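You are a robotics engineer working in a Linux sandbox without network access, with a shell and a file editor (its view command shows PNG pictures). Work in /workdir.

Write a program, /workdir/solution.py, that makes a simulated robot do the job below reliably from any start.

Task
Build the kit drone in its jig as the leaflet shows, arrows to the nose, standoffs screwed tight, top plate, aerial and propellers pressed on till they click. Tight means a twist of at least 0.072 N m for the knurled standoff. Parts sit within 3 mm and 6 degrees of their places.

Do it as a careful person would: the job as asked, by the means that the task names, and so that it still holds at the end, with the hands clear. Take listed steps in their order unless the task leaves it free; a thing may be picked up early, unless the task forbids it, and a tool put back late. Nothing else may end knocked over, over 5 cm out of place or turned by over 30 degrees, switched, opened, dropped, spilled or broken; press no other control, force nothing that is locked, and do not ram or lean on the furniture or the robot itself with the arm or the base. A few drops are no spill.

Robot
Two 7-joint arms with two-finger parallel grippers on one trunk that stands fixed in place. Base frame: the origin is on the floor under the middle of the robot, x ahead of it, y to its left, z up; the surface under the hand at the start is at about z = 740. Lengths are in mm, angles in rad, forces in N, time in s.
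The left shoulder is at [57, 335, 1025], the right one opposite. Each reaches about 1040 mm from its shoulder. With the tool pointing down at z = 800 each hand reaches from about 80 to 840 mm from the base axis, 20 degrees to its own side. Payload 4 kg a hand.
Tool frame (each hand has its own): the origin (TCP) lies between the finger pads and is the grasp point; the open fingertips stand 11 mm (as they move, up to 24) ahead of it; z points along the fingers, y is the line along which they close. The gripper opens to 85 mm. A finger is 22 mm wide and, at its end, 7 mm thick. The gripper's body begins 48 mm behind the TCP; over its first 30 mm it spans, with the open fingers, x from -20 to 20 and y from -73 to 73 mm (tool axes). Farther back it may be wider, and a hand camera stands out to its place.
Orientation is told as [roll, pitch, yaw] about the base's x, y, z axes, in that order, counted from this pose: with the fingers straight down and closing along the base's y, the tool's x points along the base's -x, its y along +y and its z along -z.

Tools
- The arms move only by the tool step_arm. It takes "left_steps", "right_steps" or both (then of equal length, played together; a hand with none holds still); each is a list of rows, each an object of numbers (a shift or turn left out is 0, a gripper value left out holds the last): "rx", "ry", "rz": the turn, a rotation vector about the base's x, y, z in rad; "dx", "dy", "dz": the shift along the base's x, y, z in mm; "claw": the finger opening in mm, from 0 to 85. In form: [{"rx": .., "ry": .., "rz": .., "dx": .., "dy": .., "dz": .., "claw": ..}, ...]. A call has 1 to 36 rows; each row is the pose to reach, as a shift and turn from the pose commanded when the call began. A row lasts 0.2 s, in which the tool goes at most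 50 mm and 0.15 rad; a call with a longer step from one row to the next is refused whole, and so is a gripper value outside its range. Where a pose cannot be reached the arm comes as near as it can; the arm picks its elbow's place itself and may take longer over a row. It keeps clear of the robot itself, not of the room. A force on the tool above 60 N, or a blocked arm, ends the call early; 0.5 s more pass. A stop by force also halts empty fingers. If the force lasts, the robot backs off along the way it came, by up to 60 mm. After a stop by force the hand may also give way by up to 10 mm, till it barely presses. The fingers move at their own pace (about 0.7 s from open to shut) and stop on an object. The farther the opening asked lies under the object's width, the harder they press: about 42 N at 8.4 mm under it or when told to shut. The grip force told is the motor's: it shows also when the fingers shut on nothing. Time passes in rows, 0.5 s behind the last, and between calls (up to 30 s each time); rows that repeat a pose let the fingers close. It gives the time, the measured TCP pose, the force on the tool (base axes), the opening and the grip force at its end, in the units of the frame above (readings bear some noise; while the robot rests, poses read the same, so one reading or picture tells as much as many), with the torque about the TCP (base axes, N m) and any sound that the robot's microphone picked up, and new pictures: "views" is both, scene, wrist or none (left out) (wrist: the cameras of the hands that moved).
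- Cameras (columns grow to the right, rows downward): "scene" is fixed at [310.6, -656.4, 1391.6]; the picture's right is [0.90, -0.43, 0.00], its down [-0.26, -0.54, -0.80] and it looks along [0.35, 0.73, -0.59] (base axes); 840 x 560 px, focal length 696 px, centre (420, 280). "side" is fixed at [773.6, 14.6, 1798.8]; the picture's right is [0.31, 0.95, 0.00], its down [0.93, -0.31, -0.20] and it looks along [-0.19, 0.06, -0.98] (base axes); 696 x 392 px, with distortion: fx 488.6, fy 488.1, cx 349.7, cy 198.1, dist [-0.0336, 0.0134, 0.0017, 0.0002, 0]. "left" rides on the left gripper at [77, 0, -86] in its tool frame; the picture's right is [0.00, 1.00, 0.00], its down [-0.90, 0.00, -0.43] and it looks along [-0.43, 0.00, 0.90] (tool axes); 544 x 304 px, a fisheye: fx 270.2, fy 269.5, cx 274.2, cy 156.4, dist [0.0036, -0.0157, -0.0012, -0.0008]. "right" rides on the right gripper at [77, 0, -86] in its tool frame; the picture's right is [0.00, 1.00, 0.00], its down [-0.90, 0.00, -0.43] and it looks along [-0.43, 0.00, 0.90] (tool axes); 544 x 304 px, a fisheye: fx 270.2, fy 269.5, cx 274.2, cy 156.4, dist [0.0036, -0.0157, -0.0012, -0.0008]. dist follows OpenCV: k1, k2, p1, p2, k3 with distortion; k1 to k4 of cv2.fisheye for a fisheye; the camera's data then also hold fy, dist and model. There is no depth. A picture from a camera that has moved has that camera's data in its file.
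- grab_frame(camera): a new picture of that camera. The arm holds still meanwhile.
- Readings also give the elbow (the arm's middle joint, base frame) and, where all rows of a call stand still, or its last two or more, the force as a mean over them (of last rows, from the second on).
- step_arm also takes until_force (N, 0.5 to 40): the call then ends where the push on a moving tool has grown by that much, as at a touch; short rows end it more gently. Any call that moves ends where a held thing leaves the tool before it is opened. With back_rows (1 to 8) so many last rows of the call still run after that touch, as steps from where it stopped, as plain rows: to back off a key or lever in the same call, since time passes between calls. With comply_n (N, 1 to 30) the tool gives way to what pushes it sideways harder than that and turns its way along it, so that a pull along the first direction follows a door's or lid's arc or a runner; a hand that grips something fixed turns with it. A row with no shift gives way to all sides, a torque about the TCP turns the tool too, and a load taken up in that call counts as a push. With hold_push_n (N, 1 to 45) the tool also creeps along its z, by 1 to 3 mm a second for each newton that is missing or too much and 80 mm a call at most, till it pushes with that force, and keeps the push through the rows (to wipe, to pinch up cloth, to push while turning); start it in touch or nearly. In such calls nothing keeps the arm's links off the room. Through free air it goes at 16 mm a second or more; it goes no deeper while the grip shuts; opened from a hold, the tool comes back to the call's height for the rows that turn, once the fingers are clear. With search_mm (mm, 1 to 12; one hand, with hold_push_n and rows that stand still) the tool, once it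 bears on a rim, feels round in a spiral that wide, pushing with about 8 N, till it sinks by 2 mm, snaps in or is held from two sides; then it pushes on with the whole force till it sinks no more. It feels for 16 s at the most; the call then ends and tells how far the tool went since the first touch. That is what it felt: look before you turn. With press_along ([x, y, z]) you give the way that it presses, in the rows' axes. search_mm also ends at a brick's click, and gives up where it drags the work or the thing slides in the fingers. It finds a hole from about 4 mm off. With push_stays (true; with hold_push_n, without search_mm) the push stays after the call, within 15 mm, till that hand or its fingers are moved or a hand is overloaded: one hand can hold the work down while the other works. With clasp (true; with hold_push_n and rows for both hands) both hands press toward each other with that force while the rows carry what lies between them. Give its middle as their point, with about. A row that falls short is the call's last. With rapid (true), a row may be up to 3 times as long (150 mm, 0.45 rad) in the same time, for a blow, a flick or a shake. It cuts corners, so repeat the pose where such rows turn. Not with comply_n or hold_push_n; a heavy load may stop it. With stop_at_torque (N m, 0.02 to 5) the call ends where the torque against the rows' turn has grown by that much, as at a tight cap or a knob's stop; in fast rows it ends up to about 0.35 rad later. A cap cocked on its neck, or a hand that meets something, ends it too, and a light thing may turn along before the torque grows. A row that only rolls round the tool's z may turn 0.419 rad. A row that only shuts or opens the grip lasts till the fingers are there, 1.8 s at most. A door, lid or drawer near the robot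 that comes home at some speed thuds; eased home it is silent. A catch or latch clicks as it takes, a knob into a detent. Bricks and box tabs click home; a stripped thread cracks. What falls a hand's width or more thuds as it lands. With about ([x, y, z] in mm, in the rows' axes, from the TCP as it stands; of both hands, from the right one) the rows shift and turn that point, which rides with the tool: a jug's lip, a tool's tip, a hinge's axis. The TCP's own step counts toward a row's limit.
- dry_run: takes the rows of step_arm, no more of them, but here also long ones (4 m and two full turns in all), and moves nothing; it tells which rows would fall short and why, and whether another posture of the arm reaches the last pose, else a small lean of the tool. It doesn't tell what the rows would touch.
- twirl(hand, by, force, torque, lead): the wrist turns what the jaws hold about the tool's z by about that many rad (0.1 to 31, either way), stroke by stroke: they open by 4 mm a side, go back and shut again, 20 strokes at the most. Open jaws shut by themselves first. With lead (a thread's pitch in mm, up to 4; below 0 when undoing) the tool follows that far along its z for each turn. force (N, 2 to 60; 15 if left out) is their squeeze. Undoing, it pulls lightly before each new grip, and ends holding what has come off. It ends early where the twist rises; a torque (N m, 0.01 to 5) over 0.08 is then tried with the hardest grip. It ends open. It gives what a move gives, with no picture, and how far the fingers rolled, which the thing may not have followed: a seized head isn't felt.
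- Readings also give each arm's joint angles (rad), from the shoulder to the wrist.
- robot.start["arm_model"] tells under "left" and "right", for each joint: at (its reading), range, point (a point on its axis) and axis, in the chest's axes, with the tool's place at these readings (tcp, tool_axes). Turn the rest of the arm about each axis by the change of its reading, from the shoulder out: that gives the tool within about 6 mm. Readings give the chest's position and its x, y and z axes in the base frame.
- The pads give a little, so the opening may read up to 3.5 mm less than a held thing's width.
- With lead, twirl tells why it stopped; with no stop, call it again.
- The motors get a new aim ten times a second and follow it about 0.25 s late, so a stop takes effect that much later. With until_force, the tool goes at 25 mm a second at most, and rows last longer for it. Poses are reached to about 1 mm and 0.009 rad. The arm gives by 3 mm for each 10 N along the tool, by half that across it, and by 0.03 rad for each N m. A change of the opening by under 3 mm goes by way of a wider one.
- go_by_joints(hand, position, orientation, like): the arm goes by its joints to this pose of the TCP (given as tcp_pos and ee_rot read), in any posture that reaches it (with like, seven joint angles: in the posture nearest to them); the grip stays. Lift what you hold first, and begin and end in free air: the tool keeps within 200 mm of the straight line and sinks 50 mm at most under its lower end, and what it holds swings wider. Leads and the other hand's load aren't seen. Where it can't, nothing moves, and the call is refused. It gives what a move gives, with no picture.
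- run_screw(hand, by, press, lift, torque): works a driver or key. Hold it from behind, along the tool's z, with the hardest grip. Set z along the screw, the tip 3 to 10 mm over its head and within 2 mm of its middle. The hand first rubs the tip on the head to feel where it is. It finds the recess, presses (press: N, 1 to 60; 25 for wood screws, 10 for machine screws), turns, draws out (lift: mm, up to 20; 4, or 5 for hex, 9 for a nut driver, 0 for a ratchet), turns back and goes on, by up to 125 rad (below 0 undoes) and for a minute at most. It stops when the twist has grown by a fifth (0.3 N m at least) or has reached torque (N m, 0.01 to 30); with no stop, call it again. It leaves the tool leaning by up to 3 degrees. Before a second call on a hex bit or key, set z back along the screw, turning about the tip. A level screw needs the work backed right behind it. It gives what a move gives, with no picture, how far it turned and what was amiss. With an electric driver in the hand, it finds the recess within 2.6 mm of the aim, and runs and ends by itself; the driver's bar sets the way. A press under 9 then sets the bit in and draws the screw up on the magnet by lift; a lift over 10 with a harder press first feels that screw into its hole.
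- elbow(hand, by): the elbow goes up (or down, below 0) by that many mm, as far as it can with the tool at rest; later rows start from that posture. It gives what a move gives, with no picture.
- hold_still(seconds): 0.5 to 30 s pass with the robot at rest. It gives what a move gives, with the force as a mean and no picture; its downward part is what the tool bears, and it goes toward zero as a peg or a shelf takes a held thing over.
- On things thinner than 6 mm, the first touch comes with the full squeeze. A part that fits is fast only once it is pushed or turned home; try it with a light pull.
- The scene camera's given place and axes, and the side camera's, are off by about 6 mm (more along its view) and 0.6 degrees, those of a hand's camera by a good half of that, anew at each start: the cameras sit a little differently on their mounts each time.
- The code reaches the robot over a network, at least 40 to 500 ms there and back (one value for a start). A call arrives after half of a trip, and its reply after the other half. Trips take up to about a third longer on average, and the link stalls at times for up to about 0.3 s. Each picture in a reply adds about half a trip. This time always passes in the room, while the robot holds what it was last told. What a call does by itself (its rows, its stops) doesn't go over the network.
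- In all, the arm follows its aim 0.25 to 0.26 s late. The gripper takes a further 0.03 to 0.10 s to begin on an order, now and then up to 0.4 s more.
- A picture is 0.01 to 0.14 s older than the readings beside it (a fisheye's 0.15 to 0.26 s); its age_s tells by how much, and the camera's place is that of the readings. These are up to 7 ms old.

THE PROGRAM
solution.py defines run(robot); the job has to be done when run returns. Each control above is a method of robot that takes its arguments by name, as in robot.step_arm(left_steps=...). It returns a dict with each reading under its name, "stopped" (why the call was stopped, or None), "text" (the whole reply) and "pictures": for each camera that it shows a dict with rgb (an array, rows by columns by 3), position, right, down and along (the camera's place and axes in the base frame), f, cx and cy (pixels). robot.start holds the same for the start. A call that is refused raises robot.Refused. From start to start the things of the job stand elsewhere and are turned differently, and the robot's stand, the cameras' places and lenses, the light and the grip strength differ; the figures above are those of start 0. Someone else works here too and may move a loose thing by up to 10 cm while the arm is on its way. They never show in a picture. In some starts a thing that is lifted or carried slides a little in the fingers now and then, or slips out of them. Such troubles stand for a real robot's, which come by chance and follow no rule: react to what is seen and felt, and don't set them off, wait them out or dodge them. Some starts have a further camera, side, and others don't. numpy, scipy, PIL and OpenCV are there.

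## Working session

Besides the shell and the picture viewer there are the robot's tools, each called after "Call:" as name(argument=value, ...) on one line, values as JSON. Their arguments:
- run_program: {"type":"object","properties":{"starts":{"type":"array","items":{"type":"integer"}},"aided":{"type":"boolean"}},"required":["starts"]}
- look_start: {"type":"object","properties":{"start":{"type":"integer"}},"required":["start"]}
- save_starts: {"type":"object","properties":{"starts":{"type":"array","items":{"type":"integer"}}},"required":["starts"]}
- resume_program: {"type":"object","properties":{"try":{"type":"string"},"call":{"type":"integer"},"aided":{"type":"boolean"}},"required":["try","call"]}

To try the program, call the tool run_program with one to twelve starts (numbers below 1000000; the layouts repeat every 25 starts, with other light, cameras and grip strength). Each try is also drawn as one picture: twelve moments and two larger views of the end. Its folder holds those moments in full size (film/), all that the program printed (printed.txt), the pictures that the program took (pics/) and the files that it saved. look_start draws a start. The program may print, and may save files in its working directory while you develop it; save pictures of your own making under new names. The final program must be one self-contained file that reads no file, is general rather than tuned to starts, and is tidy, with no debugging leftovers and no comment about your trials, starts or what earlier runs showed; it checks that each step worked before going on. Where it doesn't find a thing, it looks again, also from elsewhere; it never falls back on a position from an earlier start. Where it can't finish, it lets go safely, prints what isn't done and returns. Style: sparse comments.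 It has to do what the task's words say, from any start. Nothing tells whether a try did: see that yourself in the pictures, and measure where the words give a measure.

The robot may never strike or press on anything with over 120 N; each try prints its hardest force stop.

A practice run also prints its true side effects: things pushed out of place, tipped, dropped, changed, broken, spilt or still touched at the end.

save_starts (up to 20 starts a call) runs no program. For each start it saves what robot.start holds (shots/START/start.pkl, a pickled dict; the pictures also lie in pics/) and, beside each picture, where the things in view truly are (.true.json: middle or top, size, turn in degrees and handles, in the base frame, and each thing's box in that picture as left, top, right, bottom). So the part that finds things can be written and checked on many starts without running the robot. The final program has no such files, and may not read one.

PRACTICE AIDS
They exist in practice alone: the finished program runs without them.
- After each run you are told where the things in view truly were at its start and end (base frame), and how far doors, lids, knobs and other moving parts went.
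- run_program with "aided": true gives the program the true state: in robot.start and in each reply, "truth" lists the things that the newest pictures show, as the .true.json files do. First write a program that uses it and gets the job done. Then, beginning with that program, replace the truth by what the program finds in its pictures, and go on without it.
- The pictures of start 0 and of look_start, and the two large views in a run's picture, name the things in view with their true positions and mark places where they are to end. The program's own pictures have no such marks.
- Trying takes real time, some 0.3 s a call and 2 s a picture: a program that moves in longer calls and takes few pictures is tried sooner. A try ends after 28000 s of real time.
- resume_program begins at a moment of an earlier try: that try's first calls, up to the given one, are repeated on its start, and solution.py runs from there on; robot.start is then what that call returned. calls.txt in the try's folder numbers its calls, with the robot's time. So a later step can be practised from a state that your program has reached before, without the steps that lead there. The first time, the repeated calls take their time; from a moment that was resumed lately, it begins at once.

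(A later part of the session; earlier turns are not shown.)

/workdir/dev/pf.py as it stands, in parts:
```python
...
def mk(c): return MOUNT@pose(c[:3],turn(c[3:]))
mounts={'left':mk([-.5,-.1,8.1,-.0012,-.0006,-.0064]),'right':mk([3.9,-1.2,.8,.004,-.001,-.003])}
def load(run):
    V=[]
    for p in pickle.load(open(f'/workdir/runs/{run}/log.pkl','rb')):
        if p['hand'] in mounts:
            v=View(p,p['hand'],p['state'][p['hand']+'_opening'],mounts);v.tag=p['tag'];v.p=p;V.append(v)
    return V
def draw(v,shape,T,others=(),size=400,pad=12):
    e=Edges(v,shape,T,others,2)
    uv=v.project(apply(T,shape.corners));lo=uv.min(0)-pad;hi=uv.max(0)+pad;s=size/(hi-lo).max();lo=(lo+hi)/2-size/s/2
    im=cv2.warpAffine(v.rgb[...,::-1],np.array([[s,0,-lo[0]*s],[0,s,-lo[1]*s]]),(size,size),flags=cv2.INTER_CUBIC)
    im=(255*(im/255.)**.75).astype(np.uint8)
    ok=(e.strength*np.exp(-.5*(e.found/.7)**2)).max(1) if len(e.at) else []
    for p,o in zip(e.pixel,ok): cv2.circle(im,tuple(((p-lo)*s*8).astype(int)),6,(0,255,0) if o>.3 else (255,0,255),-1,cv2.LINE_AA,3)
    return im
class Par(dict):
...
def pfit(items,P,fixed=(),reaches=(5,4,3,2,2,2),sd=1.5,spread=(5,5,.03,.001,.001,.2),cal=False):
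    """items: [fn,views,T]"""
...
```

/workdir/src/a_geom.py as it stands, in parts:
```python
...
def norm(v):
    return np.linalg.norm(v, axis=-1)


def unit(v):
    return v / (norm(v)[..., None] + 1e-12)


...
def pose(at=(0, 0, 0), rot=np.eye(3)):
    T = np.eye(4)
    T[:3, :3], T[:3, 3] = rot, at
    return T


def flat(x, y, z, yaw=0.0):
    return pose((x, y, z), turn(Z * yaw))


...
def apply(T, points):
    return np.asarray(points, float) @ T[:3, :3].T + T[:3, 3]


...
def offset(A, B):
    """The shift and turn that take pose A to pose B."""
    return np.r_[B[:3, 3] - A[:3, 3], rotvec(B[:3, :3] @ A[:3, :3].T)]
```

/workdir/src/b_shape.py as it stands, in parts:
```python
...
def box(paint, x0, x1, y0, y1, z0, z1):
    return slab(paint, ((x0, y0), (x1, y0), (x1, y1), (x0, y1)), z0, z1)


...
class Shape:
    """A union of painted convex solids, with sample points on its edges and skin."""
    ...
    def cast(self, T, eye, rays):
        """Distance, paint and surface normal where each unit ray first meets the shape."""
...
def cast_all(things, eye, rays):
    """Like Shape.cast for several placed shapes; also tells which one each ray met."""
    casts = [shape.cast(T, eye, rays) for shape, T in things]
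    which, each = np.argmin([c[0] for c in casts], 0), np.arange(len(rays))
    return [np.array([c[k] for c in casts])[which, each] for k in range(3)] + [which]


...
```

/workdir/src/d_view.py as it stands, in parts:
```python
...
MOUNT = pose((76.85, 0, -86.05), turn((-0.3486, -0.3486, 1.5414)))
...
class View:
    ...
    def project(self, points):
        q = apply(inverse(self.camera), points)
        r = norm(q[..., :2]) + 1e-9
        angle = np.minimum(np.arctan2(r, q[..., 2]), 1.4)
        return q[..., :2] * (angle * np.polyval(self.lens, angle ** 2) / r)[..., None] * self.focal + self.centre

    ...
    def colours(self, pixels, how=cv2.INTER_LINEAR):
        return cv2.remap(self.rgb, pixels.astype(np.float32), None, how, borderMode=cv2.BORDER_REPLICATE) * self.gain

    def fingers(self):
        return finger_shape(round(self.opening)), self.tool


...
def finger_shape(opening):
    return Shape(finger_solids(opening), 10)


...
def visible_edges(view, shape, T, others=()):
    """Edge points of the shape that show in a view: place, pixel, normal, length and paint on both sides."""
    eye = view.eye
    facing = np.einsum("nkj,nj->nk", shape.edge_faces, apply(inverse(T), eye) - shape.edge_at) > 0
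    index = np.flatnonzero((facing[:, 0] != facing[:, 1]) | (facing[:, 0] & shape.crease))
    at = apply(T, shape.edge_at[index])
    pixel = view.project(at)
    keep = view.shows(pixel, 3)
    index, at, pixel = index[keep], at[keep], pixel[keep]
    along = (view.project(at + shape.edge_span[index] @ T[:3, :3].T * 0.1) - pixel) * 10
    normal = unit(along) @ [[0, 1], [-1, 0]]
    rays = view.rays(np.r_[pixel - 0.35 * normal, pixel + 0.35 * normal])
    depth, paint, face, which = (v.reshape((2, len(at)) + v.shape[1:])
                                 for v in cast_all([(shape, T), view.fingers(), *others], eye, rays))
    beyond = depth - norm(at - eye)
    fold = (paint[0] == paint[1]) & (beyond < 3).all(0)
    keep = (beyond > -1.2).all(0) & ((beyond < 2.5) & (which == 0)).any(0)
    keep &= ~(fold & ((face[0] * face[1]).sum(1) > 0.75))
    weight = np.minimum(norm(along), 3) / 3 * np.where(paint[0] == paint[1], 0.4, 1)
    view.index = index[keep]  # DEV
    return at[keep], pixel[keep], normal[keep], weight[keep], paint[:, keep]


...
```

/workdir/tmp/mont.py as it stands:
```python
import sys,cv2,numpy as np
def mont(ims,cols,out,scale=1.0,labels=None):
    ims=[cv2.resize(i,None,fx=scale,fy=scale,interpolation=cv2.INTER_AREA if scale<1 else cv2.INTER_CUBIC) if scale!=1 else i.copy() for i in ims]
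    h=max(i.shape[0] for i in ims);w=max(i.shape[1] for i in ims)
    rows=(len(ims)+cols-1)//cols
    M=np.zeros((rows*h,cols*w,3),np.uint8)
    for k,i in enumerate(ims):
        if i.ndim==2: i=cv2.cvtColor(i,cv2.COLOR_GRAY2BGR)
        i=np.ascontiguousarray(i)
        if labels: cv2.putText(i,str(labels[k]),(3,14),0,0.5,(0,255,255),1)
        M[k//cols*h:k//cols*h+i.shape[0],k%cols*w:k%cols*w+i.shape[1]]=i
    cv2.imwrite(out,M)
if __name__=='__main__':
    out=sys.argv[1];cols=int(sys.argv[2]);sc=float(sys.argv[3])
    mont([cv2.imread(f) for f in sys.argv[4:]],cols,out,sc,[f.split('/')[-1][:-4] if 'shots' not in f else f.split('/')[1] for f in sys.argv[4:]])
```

View /workdir/tmp/a.png

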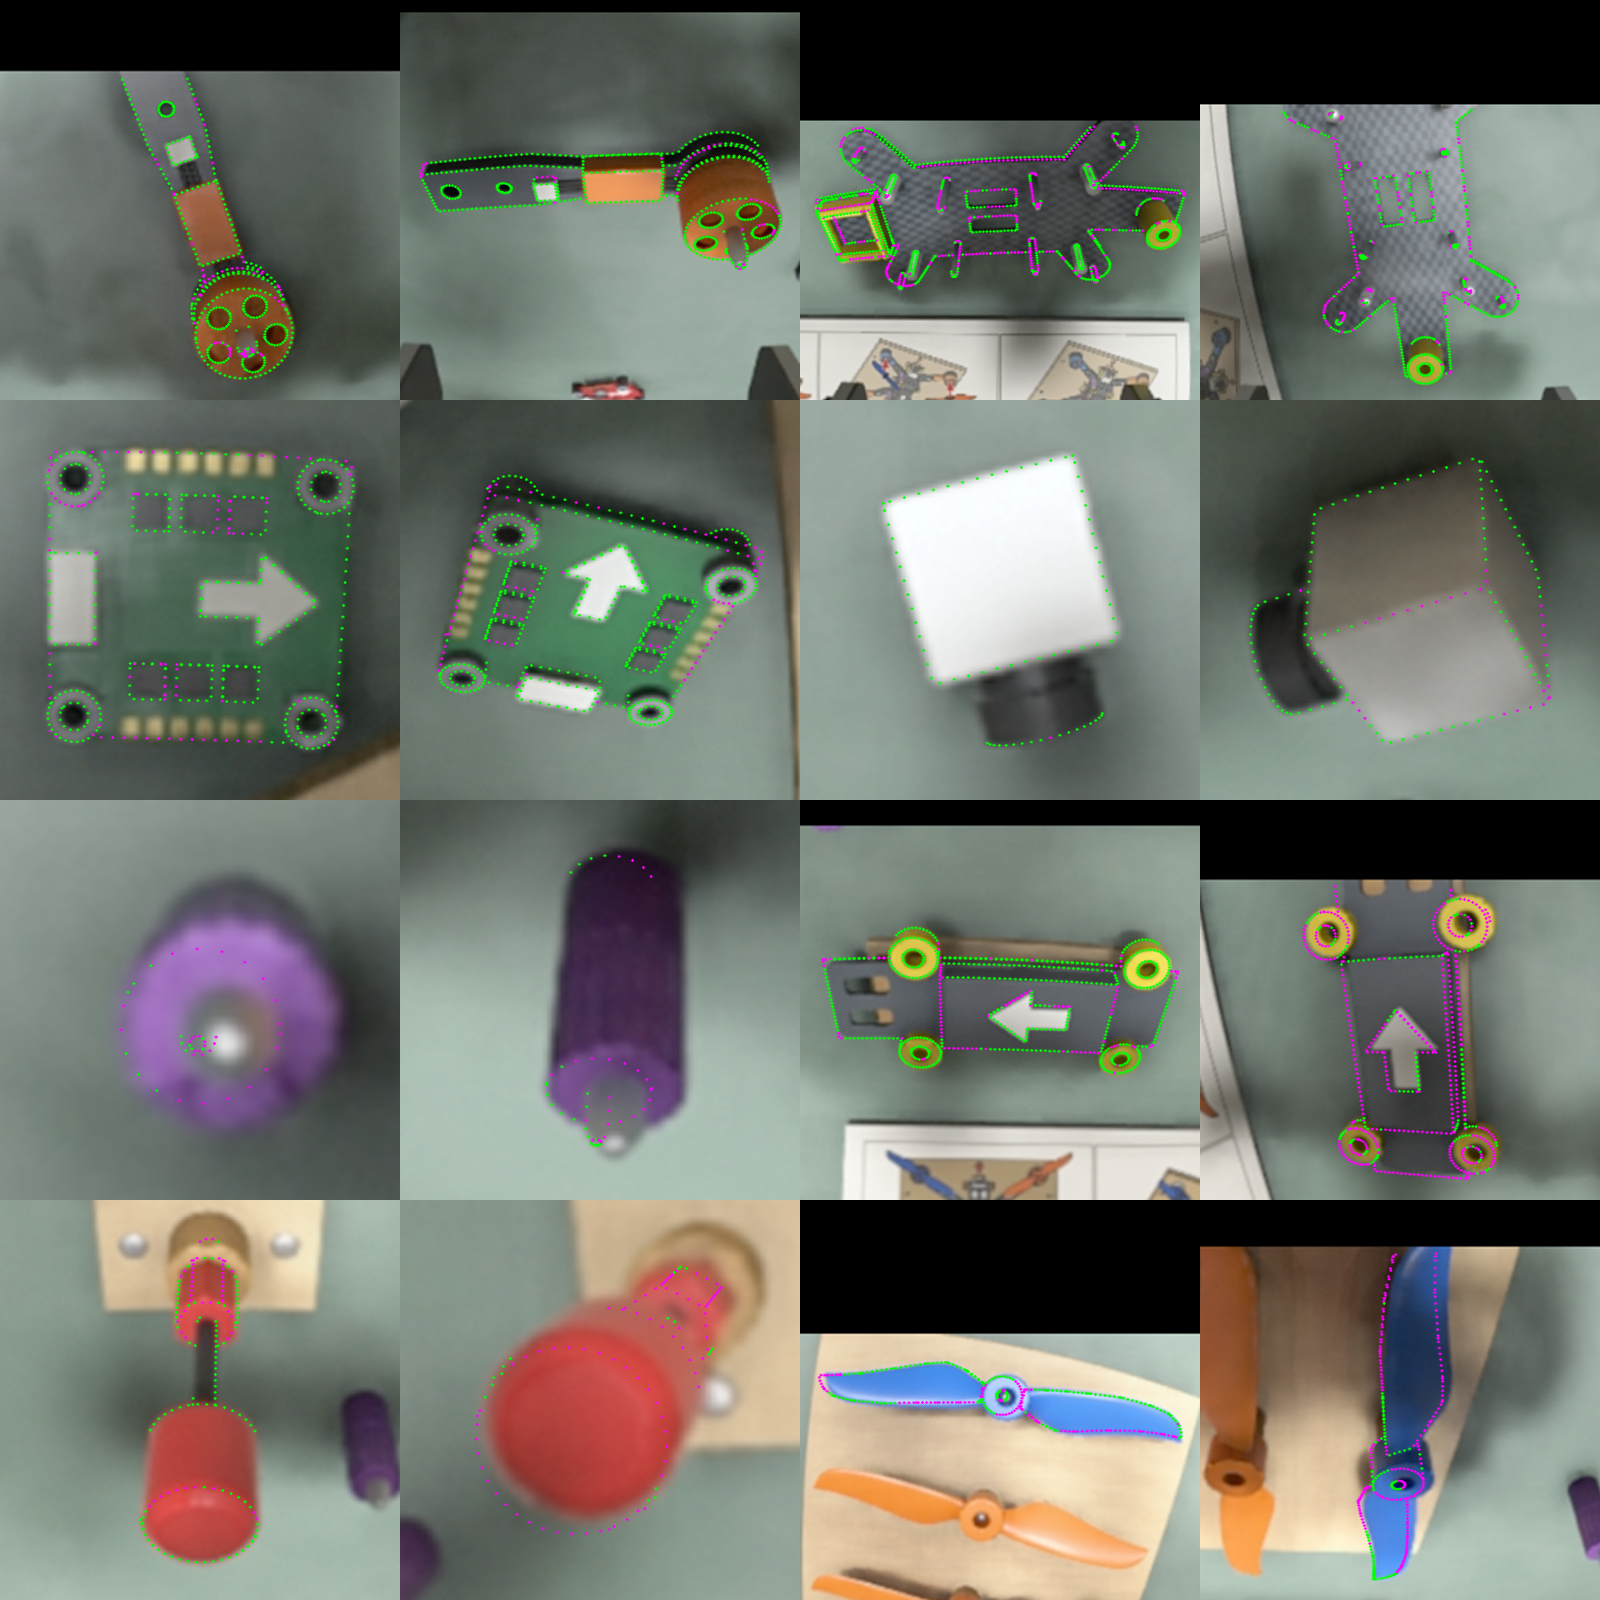

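```bash
cd /workdir; python3 - <<'E'
s=open('src/d_view.py').read()
a=s.index("    rays = view.rays(np.r_[pixel - 0.35");b=s.index("    weight = np.minimum(norm(along)")
s=s[:a]+'''    things = [(shape, T), view.fingers(), *others]
    keep = cast_all(things, eye, unit(at - eye))[0] > norm(at - eye) - 0.3
    index, at, pixel, along, normal = index[keep], at[keep], pixel[keep], along[keep], normal[keep]
    rays = view.rays(np.r_[pixel - 0.3 * normal, pixel + 0.3 * normal])
    depth, paint, face, _ = (v.reshape((2, len(at)) + v.shape[1:]) for v in cast_all(things, eye, rays))
    joined = (paint[0] == paint[1]) & (depth < norm(at - eye) + 3).all(0)
    keep = ~(joined & ((face[0] * face[1]).sum(1) > 0.75)) & (paint != ANY).any(0)
'''+s[b:]
open('src/d_view.py','w').write(s)
E
cat > tmp/fitall.py <<'E'
exec(open('dev/pf.py').read())
V=load('004_start0')+load('003_start0')
g=lambda t:[v for v in V if v.tag==t]
r=np.radians;I=[]
mounts['right']=mk([3.9,-1.2,.8,.004,-.001,-.003])
D=dict(jig=[[jig,g('jig'),flat(611,70,750,np.pi)]],
    arm=[[arm,g('arm'),flat(525,272,740,r(-100))@pose((-41,0,0))],[lambda p:arm(p,BLUE),g('armb'),flat(454,158,740,r(-103))@pose((-41,0,0))]],
    bottom=[[bottom,g('bot')+g('leaf')[2:4]+g('cam'),flat(782,223,740,r(-86))]],
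    board=[[board,g('green'),flat(603,207,740,r(-31))],[lambda p:board(p,RED),g('red'),flat(337,306,740,r(-79))]],
    cam=[[camera,g('cam'),flat(665,219,740,r(26))@pose((-4,0,0))]],so=[[standoff,g('so'),flat(456,-140,740)]],
    top=[[top,g('top')+g('bot')+g('aer'),flat(776,-20,752,r(-90))@pose((-8,0,0))]],aer=[[aerial,g('aer'),flat(771,-165,748,r(-90))]],
    prop=[[prop,g('prop'),flat(527,-170,756,r(-90))],[lambda p:prop(p,ORANGE),g('prop'),flat(565,-170,756,r(-90))]])
P=Par({'jig.xb':99.3,'jig.xf':99.5,'jig.y':107.4,'jig.sx':50.4,'jig.sy':99.8,'jig.a0':81,'jig.a1':88.8,'jig.a2':96.7,'bottom.cx':56})
items=[]
for n,its in D.items():
    for it in its:
        it[0]=(lambda f,n:lambda p:f(lambda k,v:p(n+'.'+k,v)))(it[0],n);items.append(it)
for it in items: it[0](P)
import io,contextlib
with contextlib.redirect_stdout(io.StringIO()): pfit(items,P,fixed=list(P),cal=True,reaches=(8,6,4,3),spread=(5,5,.02,.001,.001,.2))
for h in HANDS: print(offset(MOUNT,mounts[h])*[1,1,1,1e3,1e3,1e3])
f=io.StringIO()
with contextlib.redirect_stdout(f): pfit(items,P,fixed=['bottom.sr','jig.sr','so.pr'],cal=True,reaches=(3,2,2,2),spread=(5,5,.02,.001,.001,.2))
t=f.getvalue()
for n in D: t=t.replace(n+'.','\n'+n.upper()+' ',1).replace(' '+n+'.',' ')
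print(t)
for h in HANDS: print(offset(MOUNT,mounts[h])*[1,1,1,1e3,1e3,1e3])
pickle.dump((dict(P),[i[2] for i in items],mounts),open('tmp/fit0.pkl','wb'))
for n in('bottom','so','top','aer','prop'):
    fn,vs,T=D[n][0];I+=[draw(v,Shape(fn(P)),T,size=380) for v in (vs[0],vs[3])]
v=g('jig')[2];uv=np.stack(np.meshgrid(np.arange(544.),np.arange(304.)),-1)
m=np.isfinite(finger_shape(85).cast(v.tool,v.eye,v.rays(uv.reshape(-1,2)))[0]).reshape(304,544)
im=v.rgb[...,::-1].copy();im[cv2.morphologyEx(m.astype(np.uint8),cv2.MORPH_GRADIENT,np.ones((2,2)))>0]=(0,0,255)
I+=[cv2.resize(im[114:,10:200],(380,380)),cv2.resize(im[114:,354:],(380,380))]
mont(I,4,'tmp/a.png')
E
time python3 tmp/fitall.py
```

```text
[-3.307 -0.772  7.44   2.612 -2.034 -6.06 ]
[ 0.063  2.964  3.315 -2.398  5.699 -5.187]
support 0.733 
JIG xb=99.35 xf=99.56 y=107.53 sx=49.99 sy=97.89 a0=81.06 a1=88.87 a2=96.89 
BOTTOM cx=54.34 th=5.24(±1.4) dx=77.60 dy=81.35 dr=10.97 dh=2.16 a3=2.42 a4=6.70 az=0.02 
ARM t=4.77 w=7.84 m=75.84 x0=6.89 x1=24.08(±0.3) w2=5.52 w3=5.78 r0=13.47 r1=12.89 z1=8.76 r2=12.56 z2=22.61 rs=2.36 z3=33.43 s0=38.40 s1=59.20 sw=5.86 sh=6.69 c0=25.05 c1=30.71 cw=3.26 ch=7.45 h0=2.90 hp=15.94 h1=2.04 vr=8.04 v=2.96 t=2.88 w=21.94 xt=75.86 wt=9.92 xn=69.12 wn=13.83 lp=15.98 lr=7.87 sx=34.03 sy=19.06 sh=18.61 pr=1.45 ph=10.64 b=15.24 br=1.45 bh=21.53 hx=9.07 h0=2.49 h1=9.58 co=11.75 ci=9.96 ch=10.18 coy=13.34 ciy=10.09 ax=63.96 ar=6.85 ah=16.87 ahr=2.79 
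BOARD w=18.71 t=5.10 t0=2.93 c0=18.40 c1=12.71 cw=5.85 ch=7.61 a0=0.54 a1=7.96 a2=15.43 a3=2.26 a4=6.06 g=15.23 gr=3.42 gh=7.98 hr=1.89 k0=6.01 k1=2.27 k2=8.64 k3=13.34 k4=0.43 m0=10.58 m1=1.93 m2=4.57 m3=12.94 m4=8.91 m5=2.87 m6=8.46 m7=14.07 m8=2.17 
CAM w=9.21 lz=10.94 l=9.22 h=18.63 lr=6.23 lx=17.56 
SO r0=5.87 z0=8.14(±0.7) r=5.93 h=25.65 ph=32.52 
TOP t=2.73 h=9.29 x0=45.78 x1=61.22 w=15.07 t0=0.94 b0=25.23 b1=25.65 bw=13.67 a0=12.02 a1=-0.06 a2=12.00 a3=3.62 a4=9.82 gx=33.94 gy=18.87 gr=6.85 gh=6.68 hr=3.13 h0=42.91 h1=56.55 h2=2.98 h3=9.91 
AER z0=9.92(±0.4) r0=5.08 z1=25.53(±0.3) r1=1.76 r2=7.63 z2=54.45 z3=70.50 r3=7.83 
PROP r=6.81 h=9.93 hr=2.68 l6=2.90 zl6=6.77 t6=-2.45 zt6=4.45 l12=5.43 zl12=7.15 t12=-5.01 zt12=2.68 l18=6.38 zl18=7.83 t18=-7.41 zt18=1.83 l24=7.25 zl24=7.98 t24=-6.74 zt24=1.99 l34=8.31(±0.2) zl34=7.74 t34=-3.82(±0.2) zt34=2.81 l44=8.74(±0.3) zl44=6.83 t44=-1.25(±0.3) zt44=3.85 l51=7.97(±0.3) zl51=6.27 t51=-0.19(±0.3) zt51=4.26 l55=5.05(±0.3) zl55=5.61 t55=0.10(±0.4) zt55=4.51 l57=0.88(±0.4) zl57=5.00 t57=0.32(±0.4) zt57=4.76
   [610.977  69.807 749.902] -179.9 [-0.001 -0.001]
   [531.833 311.88  740.093] -99.63 [0.002 0.001]
   [462.75  198.061 740.133] -102.79 [0.003 0.001]
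   [781.862 223.1   740.055] -85.78 [ 0.002 -0.002]
   [603.082 206.772 739.992] -30.42 [ 0.001 -0.   ]
   [336.779 306.194 739.993] -78.55 [0.001 0.002]
   [660.778 217.118 739.97 ] 26.12 [0.001 0.   ]
   [ 456.556 -140.651  740.031] 3.0 [-0.001 -0.001]
   [775.848 -12.292 752.132] -89.92 [ 0.002 -0.001]
   [ 770.991 -165.316  747.997] -80.43 [-0.  0.]
   [ 527.419 -170.548  755.954] -90.27 [0.001 0.002]
   [ 565.37  -170.402  755.936] -89.47 [-0.001 -0.   ]

[-3.516 -0.778  7.2    2.555 -0.985 -6.066]
[ 0.419  2.961  3.272 -2.669  4.522 -5.411]
real	0m37.175s
user	0m59.114s
sys	0m2.866s
```

View /workdir/tmp/a.png

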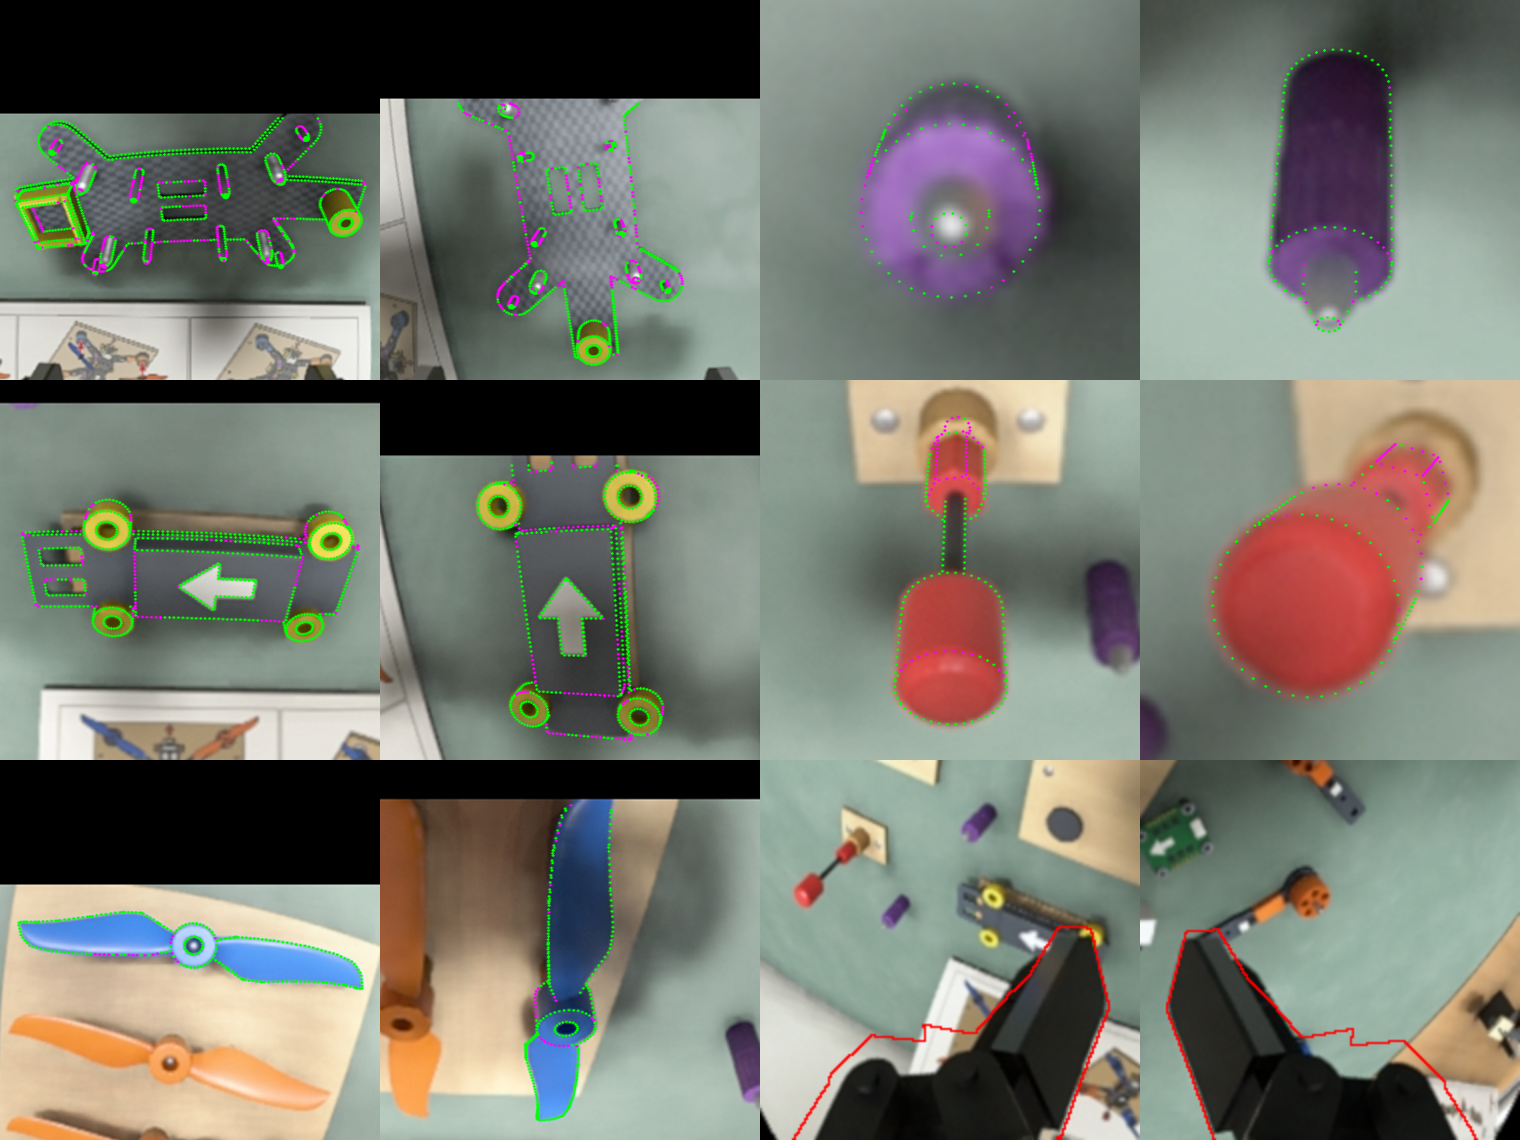

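```bash
cd /workdir; cat >> dev/pf.py <<'E'
mounts.update(pickle.load(open('/workdir/tmp/fit0.pkl','rb'))[2])
E
cat >> src/b_shape.py <<'E'


def wall(paint, x0, x1, y0, y1, z0, z1, bevel):
    """A box whose top edges are bevelled."""
    dx, dy = np.sign(x1 - x0) * bevel, np.sign(y1 - y0) * bevel
    return np.r_[box(paint, x0, x1, y0, y1, z0, z1 - 1.4 * bevel)[0],
                 box(paint, x0 + dx, x1 - dx, y0 + dy, y1 - dy, z0, z1)[0][4:]], paint
E
python3 - <<'E'
exec(open('dev/pf.py').read())
V=load('004_start0')+load('003_start0')
g=lambda t:[v for v in V if v.tag==t]
def jb(p):
    h,bv=p('h',7),p('bv',2)
    s=[box(WOOD,-99.5,99.5,-107.5,107.5,-10,0),wall(WOOD,p('n0',70.4),p('n1',77),-p('nw',8),p('nw',8),0,h,bv),wall(WOOD,-p('t0',76.4),-p('t1',83),-p('tw',7),p('tw',7),0,h,bv)]
    for b in(1,-1):
        s+=[wall(WOOD,-p('s0',12),p('s0',12),b*p('s1',22.4),b*p('s2',29),0,h,bv),wall(WOOD,p('f0',60),p('f1',70),b*p('f2',14.4),b*p('f3',21),0,h,bv),wall(WOOD,-p('r0',61),-p('r1',73),b*p('r2',10.4),b*p('r3',17),0,h,bv)]
    return s
T=flat(610.98,69.81,749.9,np.radians(-179.9))
vs=g('jig')[-7:]+g('jig')[:22:2]+g('green')+g('cam')
P=Par();it=[[jb,vs,T]];pfit(it,P,reaches=(3,2,2,2),spread=(.01,.01,.01,1e-4,1e-4,1e-4))
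def face(v,P,h,res):
    d=unit(np.array(P,float)-v.eye);x=unit(np.cross(d,Z));y=np.cross(d,x)
    a,b=np.meshgrid(np.arange(-h[0],h[0],res),np.arange(-h[1],h[1],res))
    return np.clip(v.colours(v.project(P+a[...,None]*x+b[...,None]*y),cv2.INTER_CUBIC)/v.gain,0,255).astype(np.uint8)[...,::-1]
def topv(v,T,h,res):
    a,b=np.meshgrid(np.arange(-h[0],h[0],res),np.arange(h[1],-h[1],-res))
    im=np.clip(v.colours(v.project(apply(T,np.stack([a,b,0*a],-1))),cv2.INTER_CUBIC)/v.gain,0,255).astype(np.uint8)[...,::-1].copy()
    for x in range(-20,21,5):
        for y in range(-20,21,5): cv2.drawMarker(im,(int((x+h[0])/res),int((h[1]-y)/res)),(255,0,255),0,9 if x==y==0 else 4)
    return im
B=flat(781.862,223.1,740,np.radians(-85.78))
I=[face(v,apply(T,(68,0,3)),(24,20),.13) for v in (vs[6],g('green')[5])]+[face(v,apply(B,(56,0,5)),(24,20),.13) for v in (g('bot')[0],g('cam')[3],g('top')[0])]
I+=[topv(v,B@pose((56,0,z)),(24,20),.13) for v,z in ((g('bot')[0],3),(g('bot')[1],3),(g('bot')[1],8))]
mont(I,4,'tmp/a.png')
E
```

```text
support 0.713 h=5.96 bv=1.58 n0=70.51 n1=77.16 nw=8.01 t0=76.43 t1=83.02 tw=7.10 s0=12.04 s1=22.39 s2=30.11 f0=58.09 f1=69.11 f2=14.44 f3=21.08 r0=61.98 r1=74.01 r2=10.44 r3=17.04
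   [610.919  69.902 749.916] -179.89 [-0.  0.]
```

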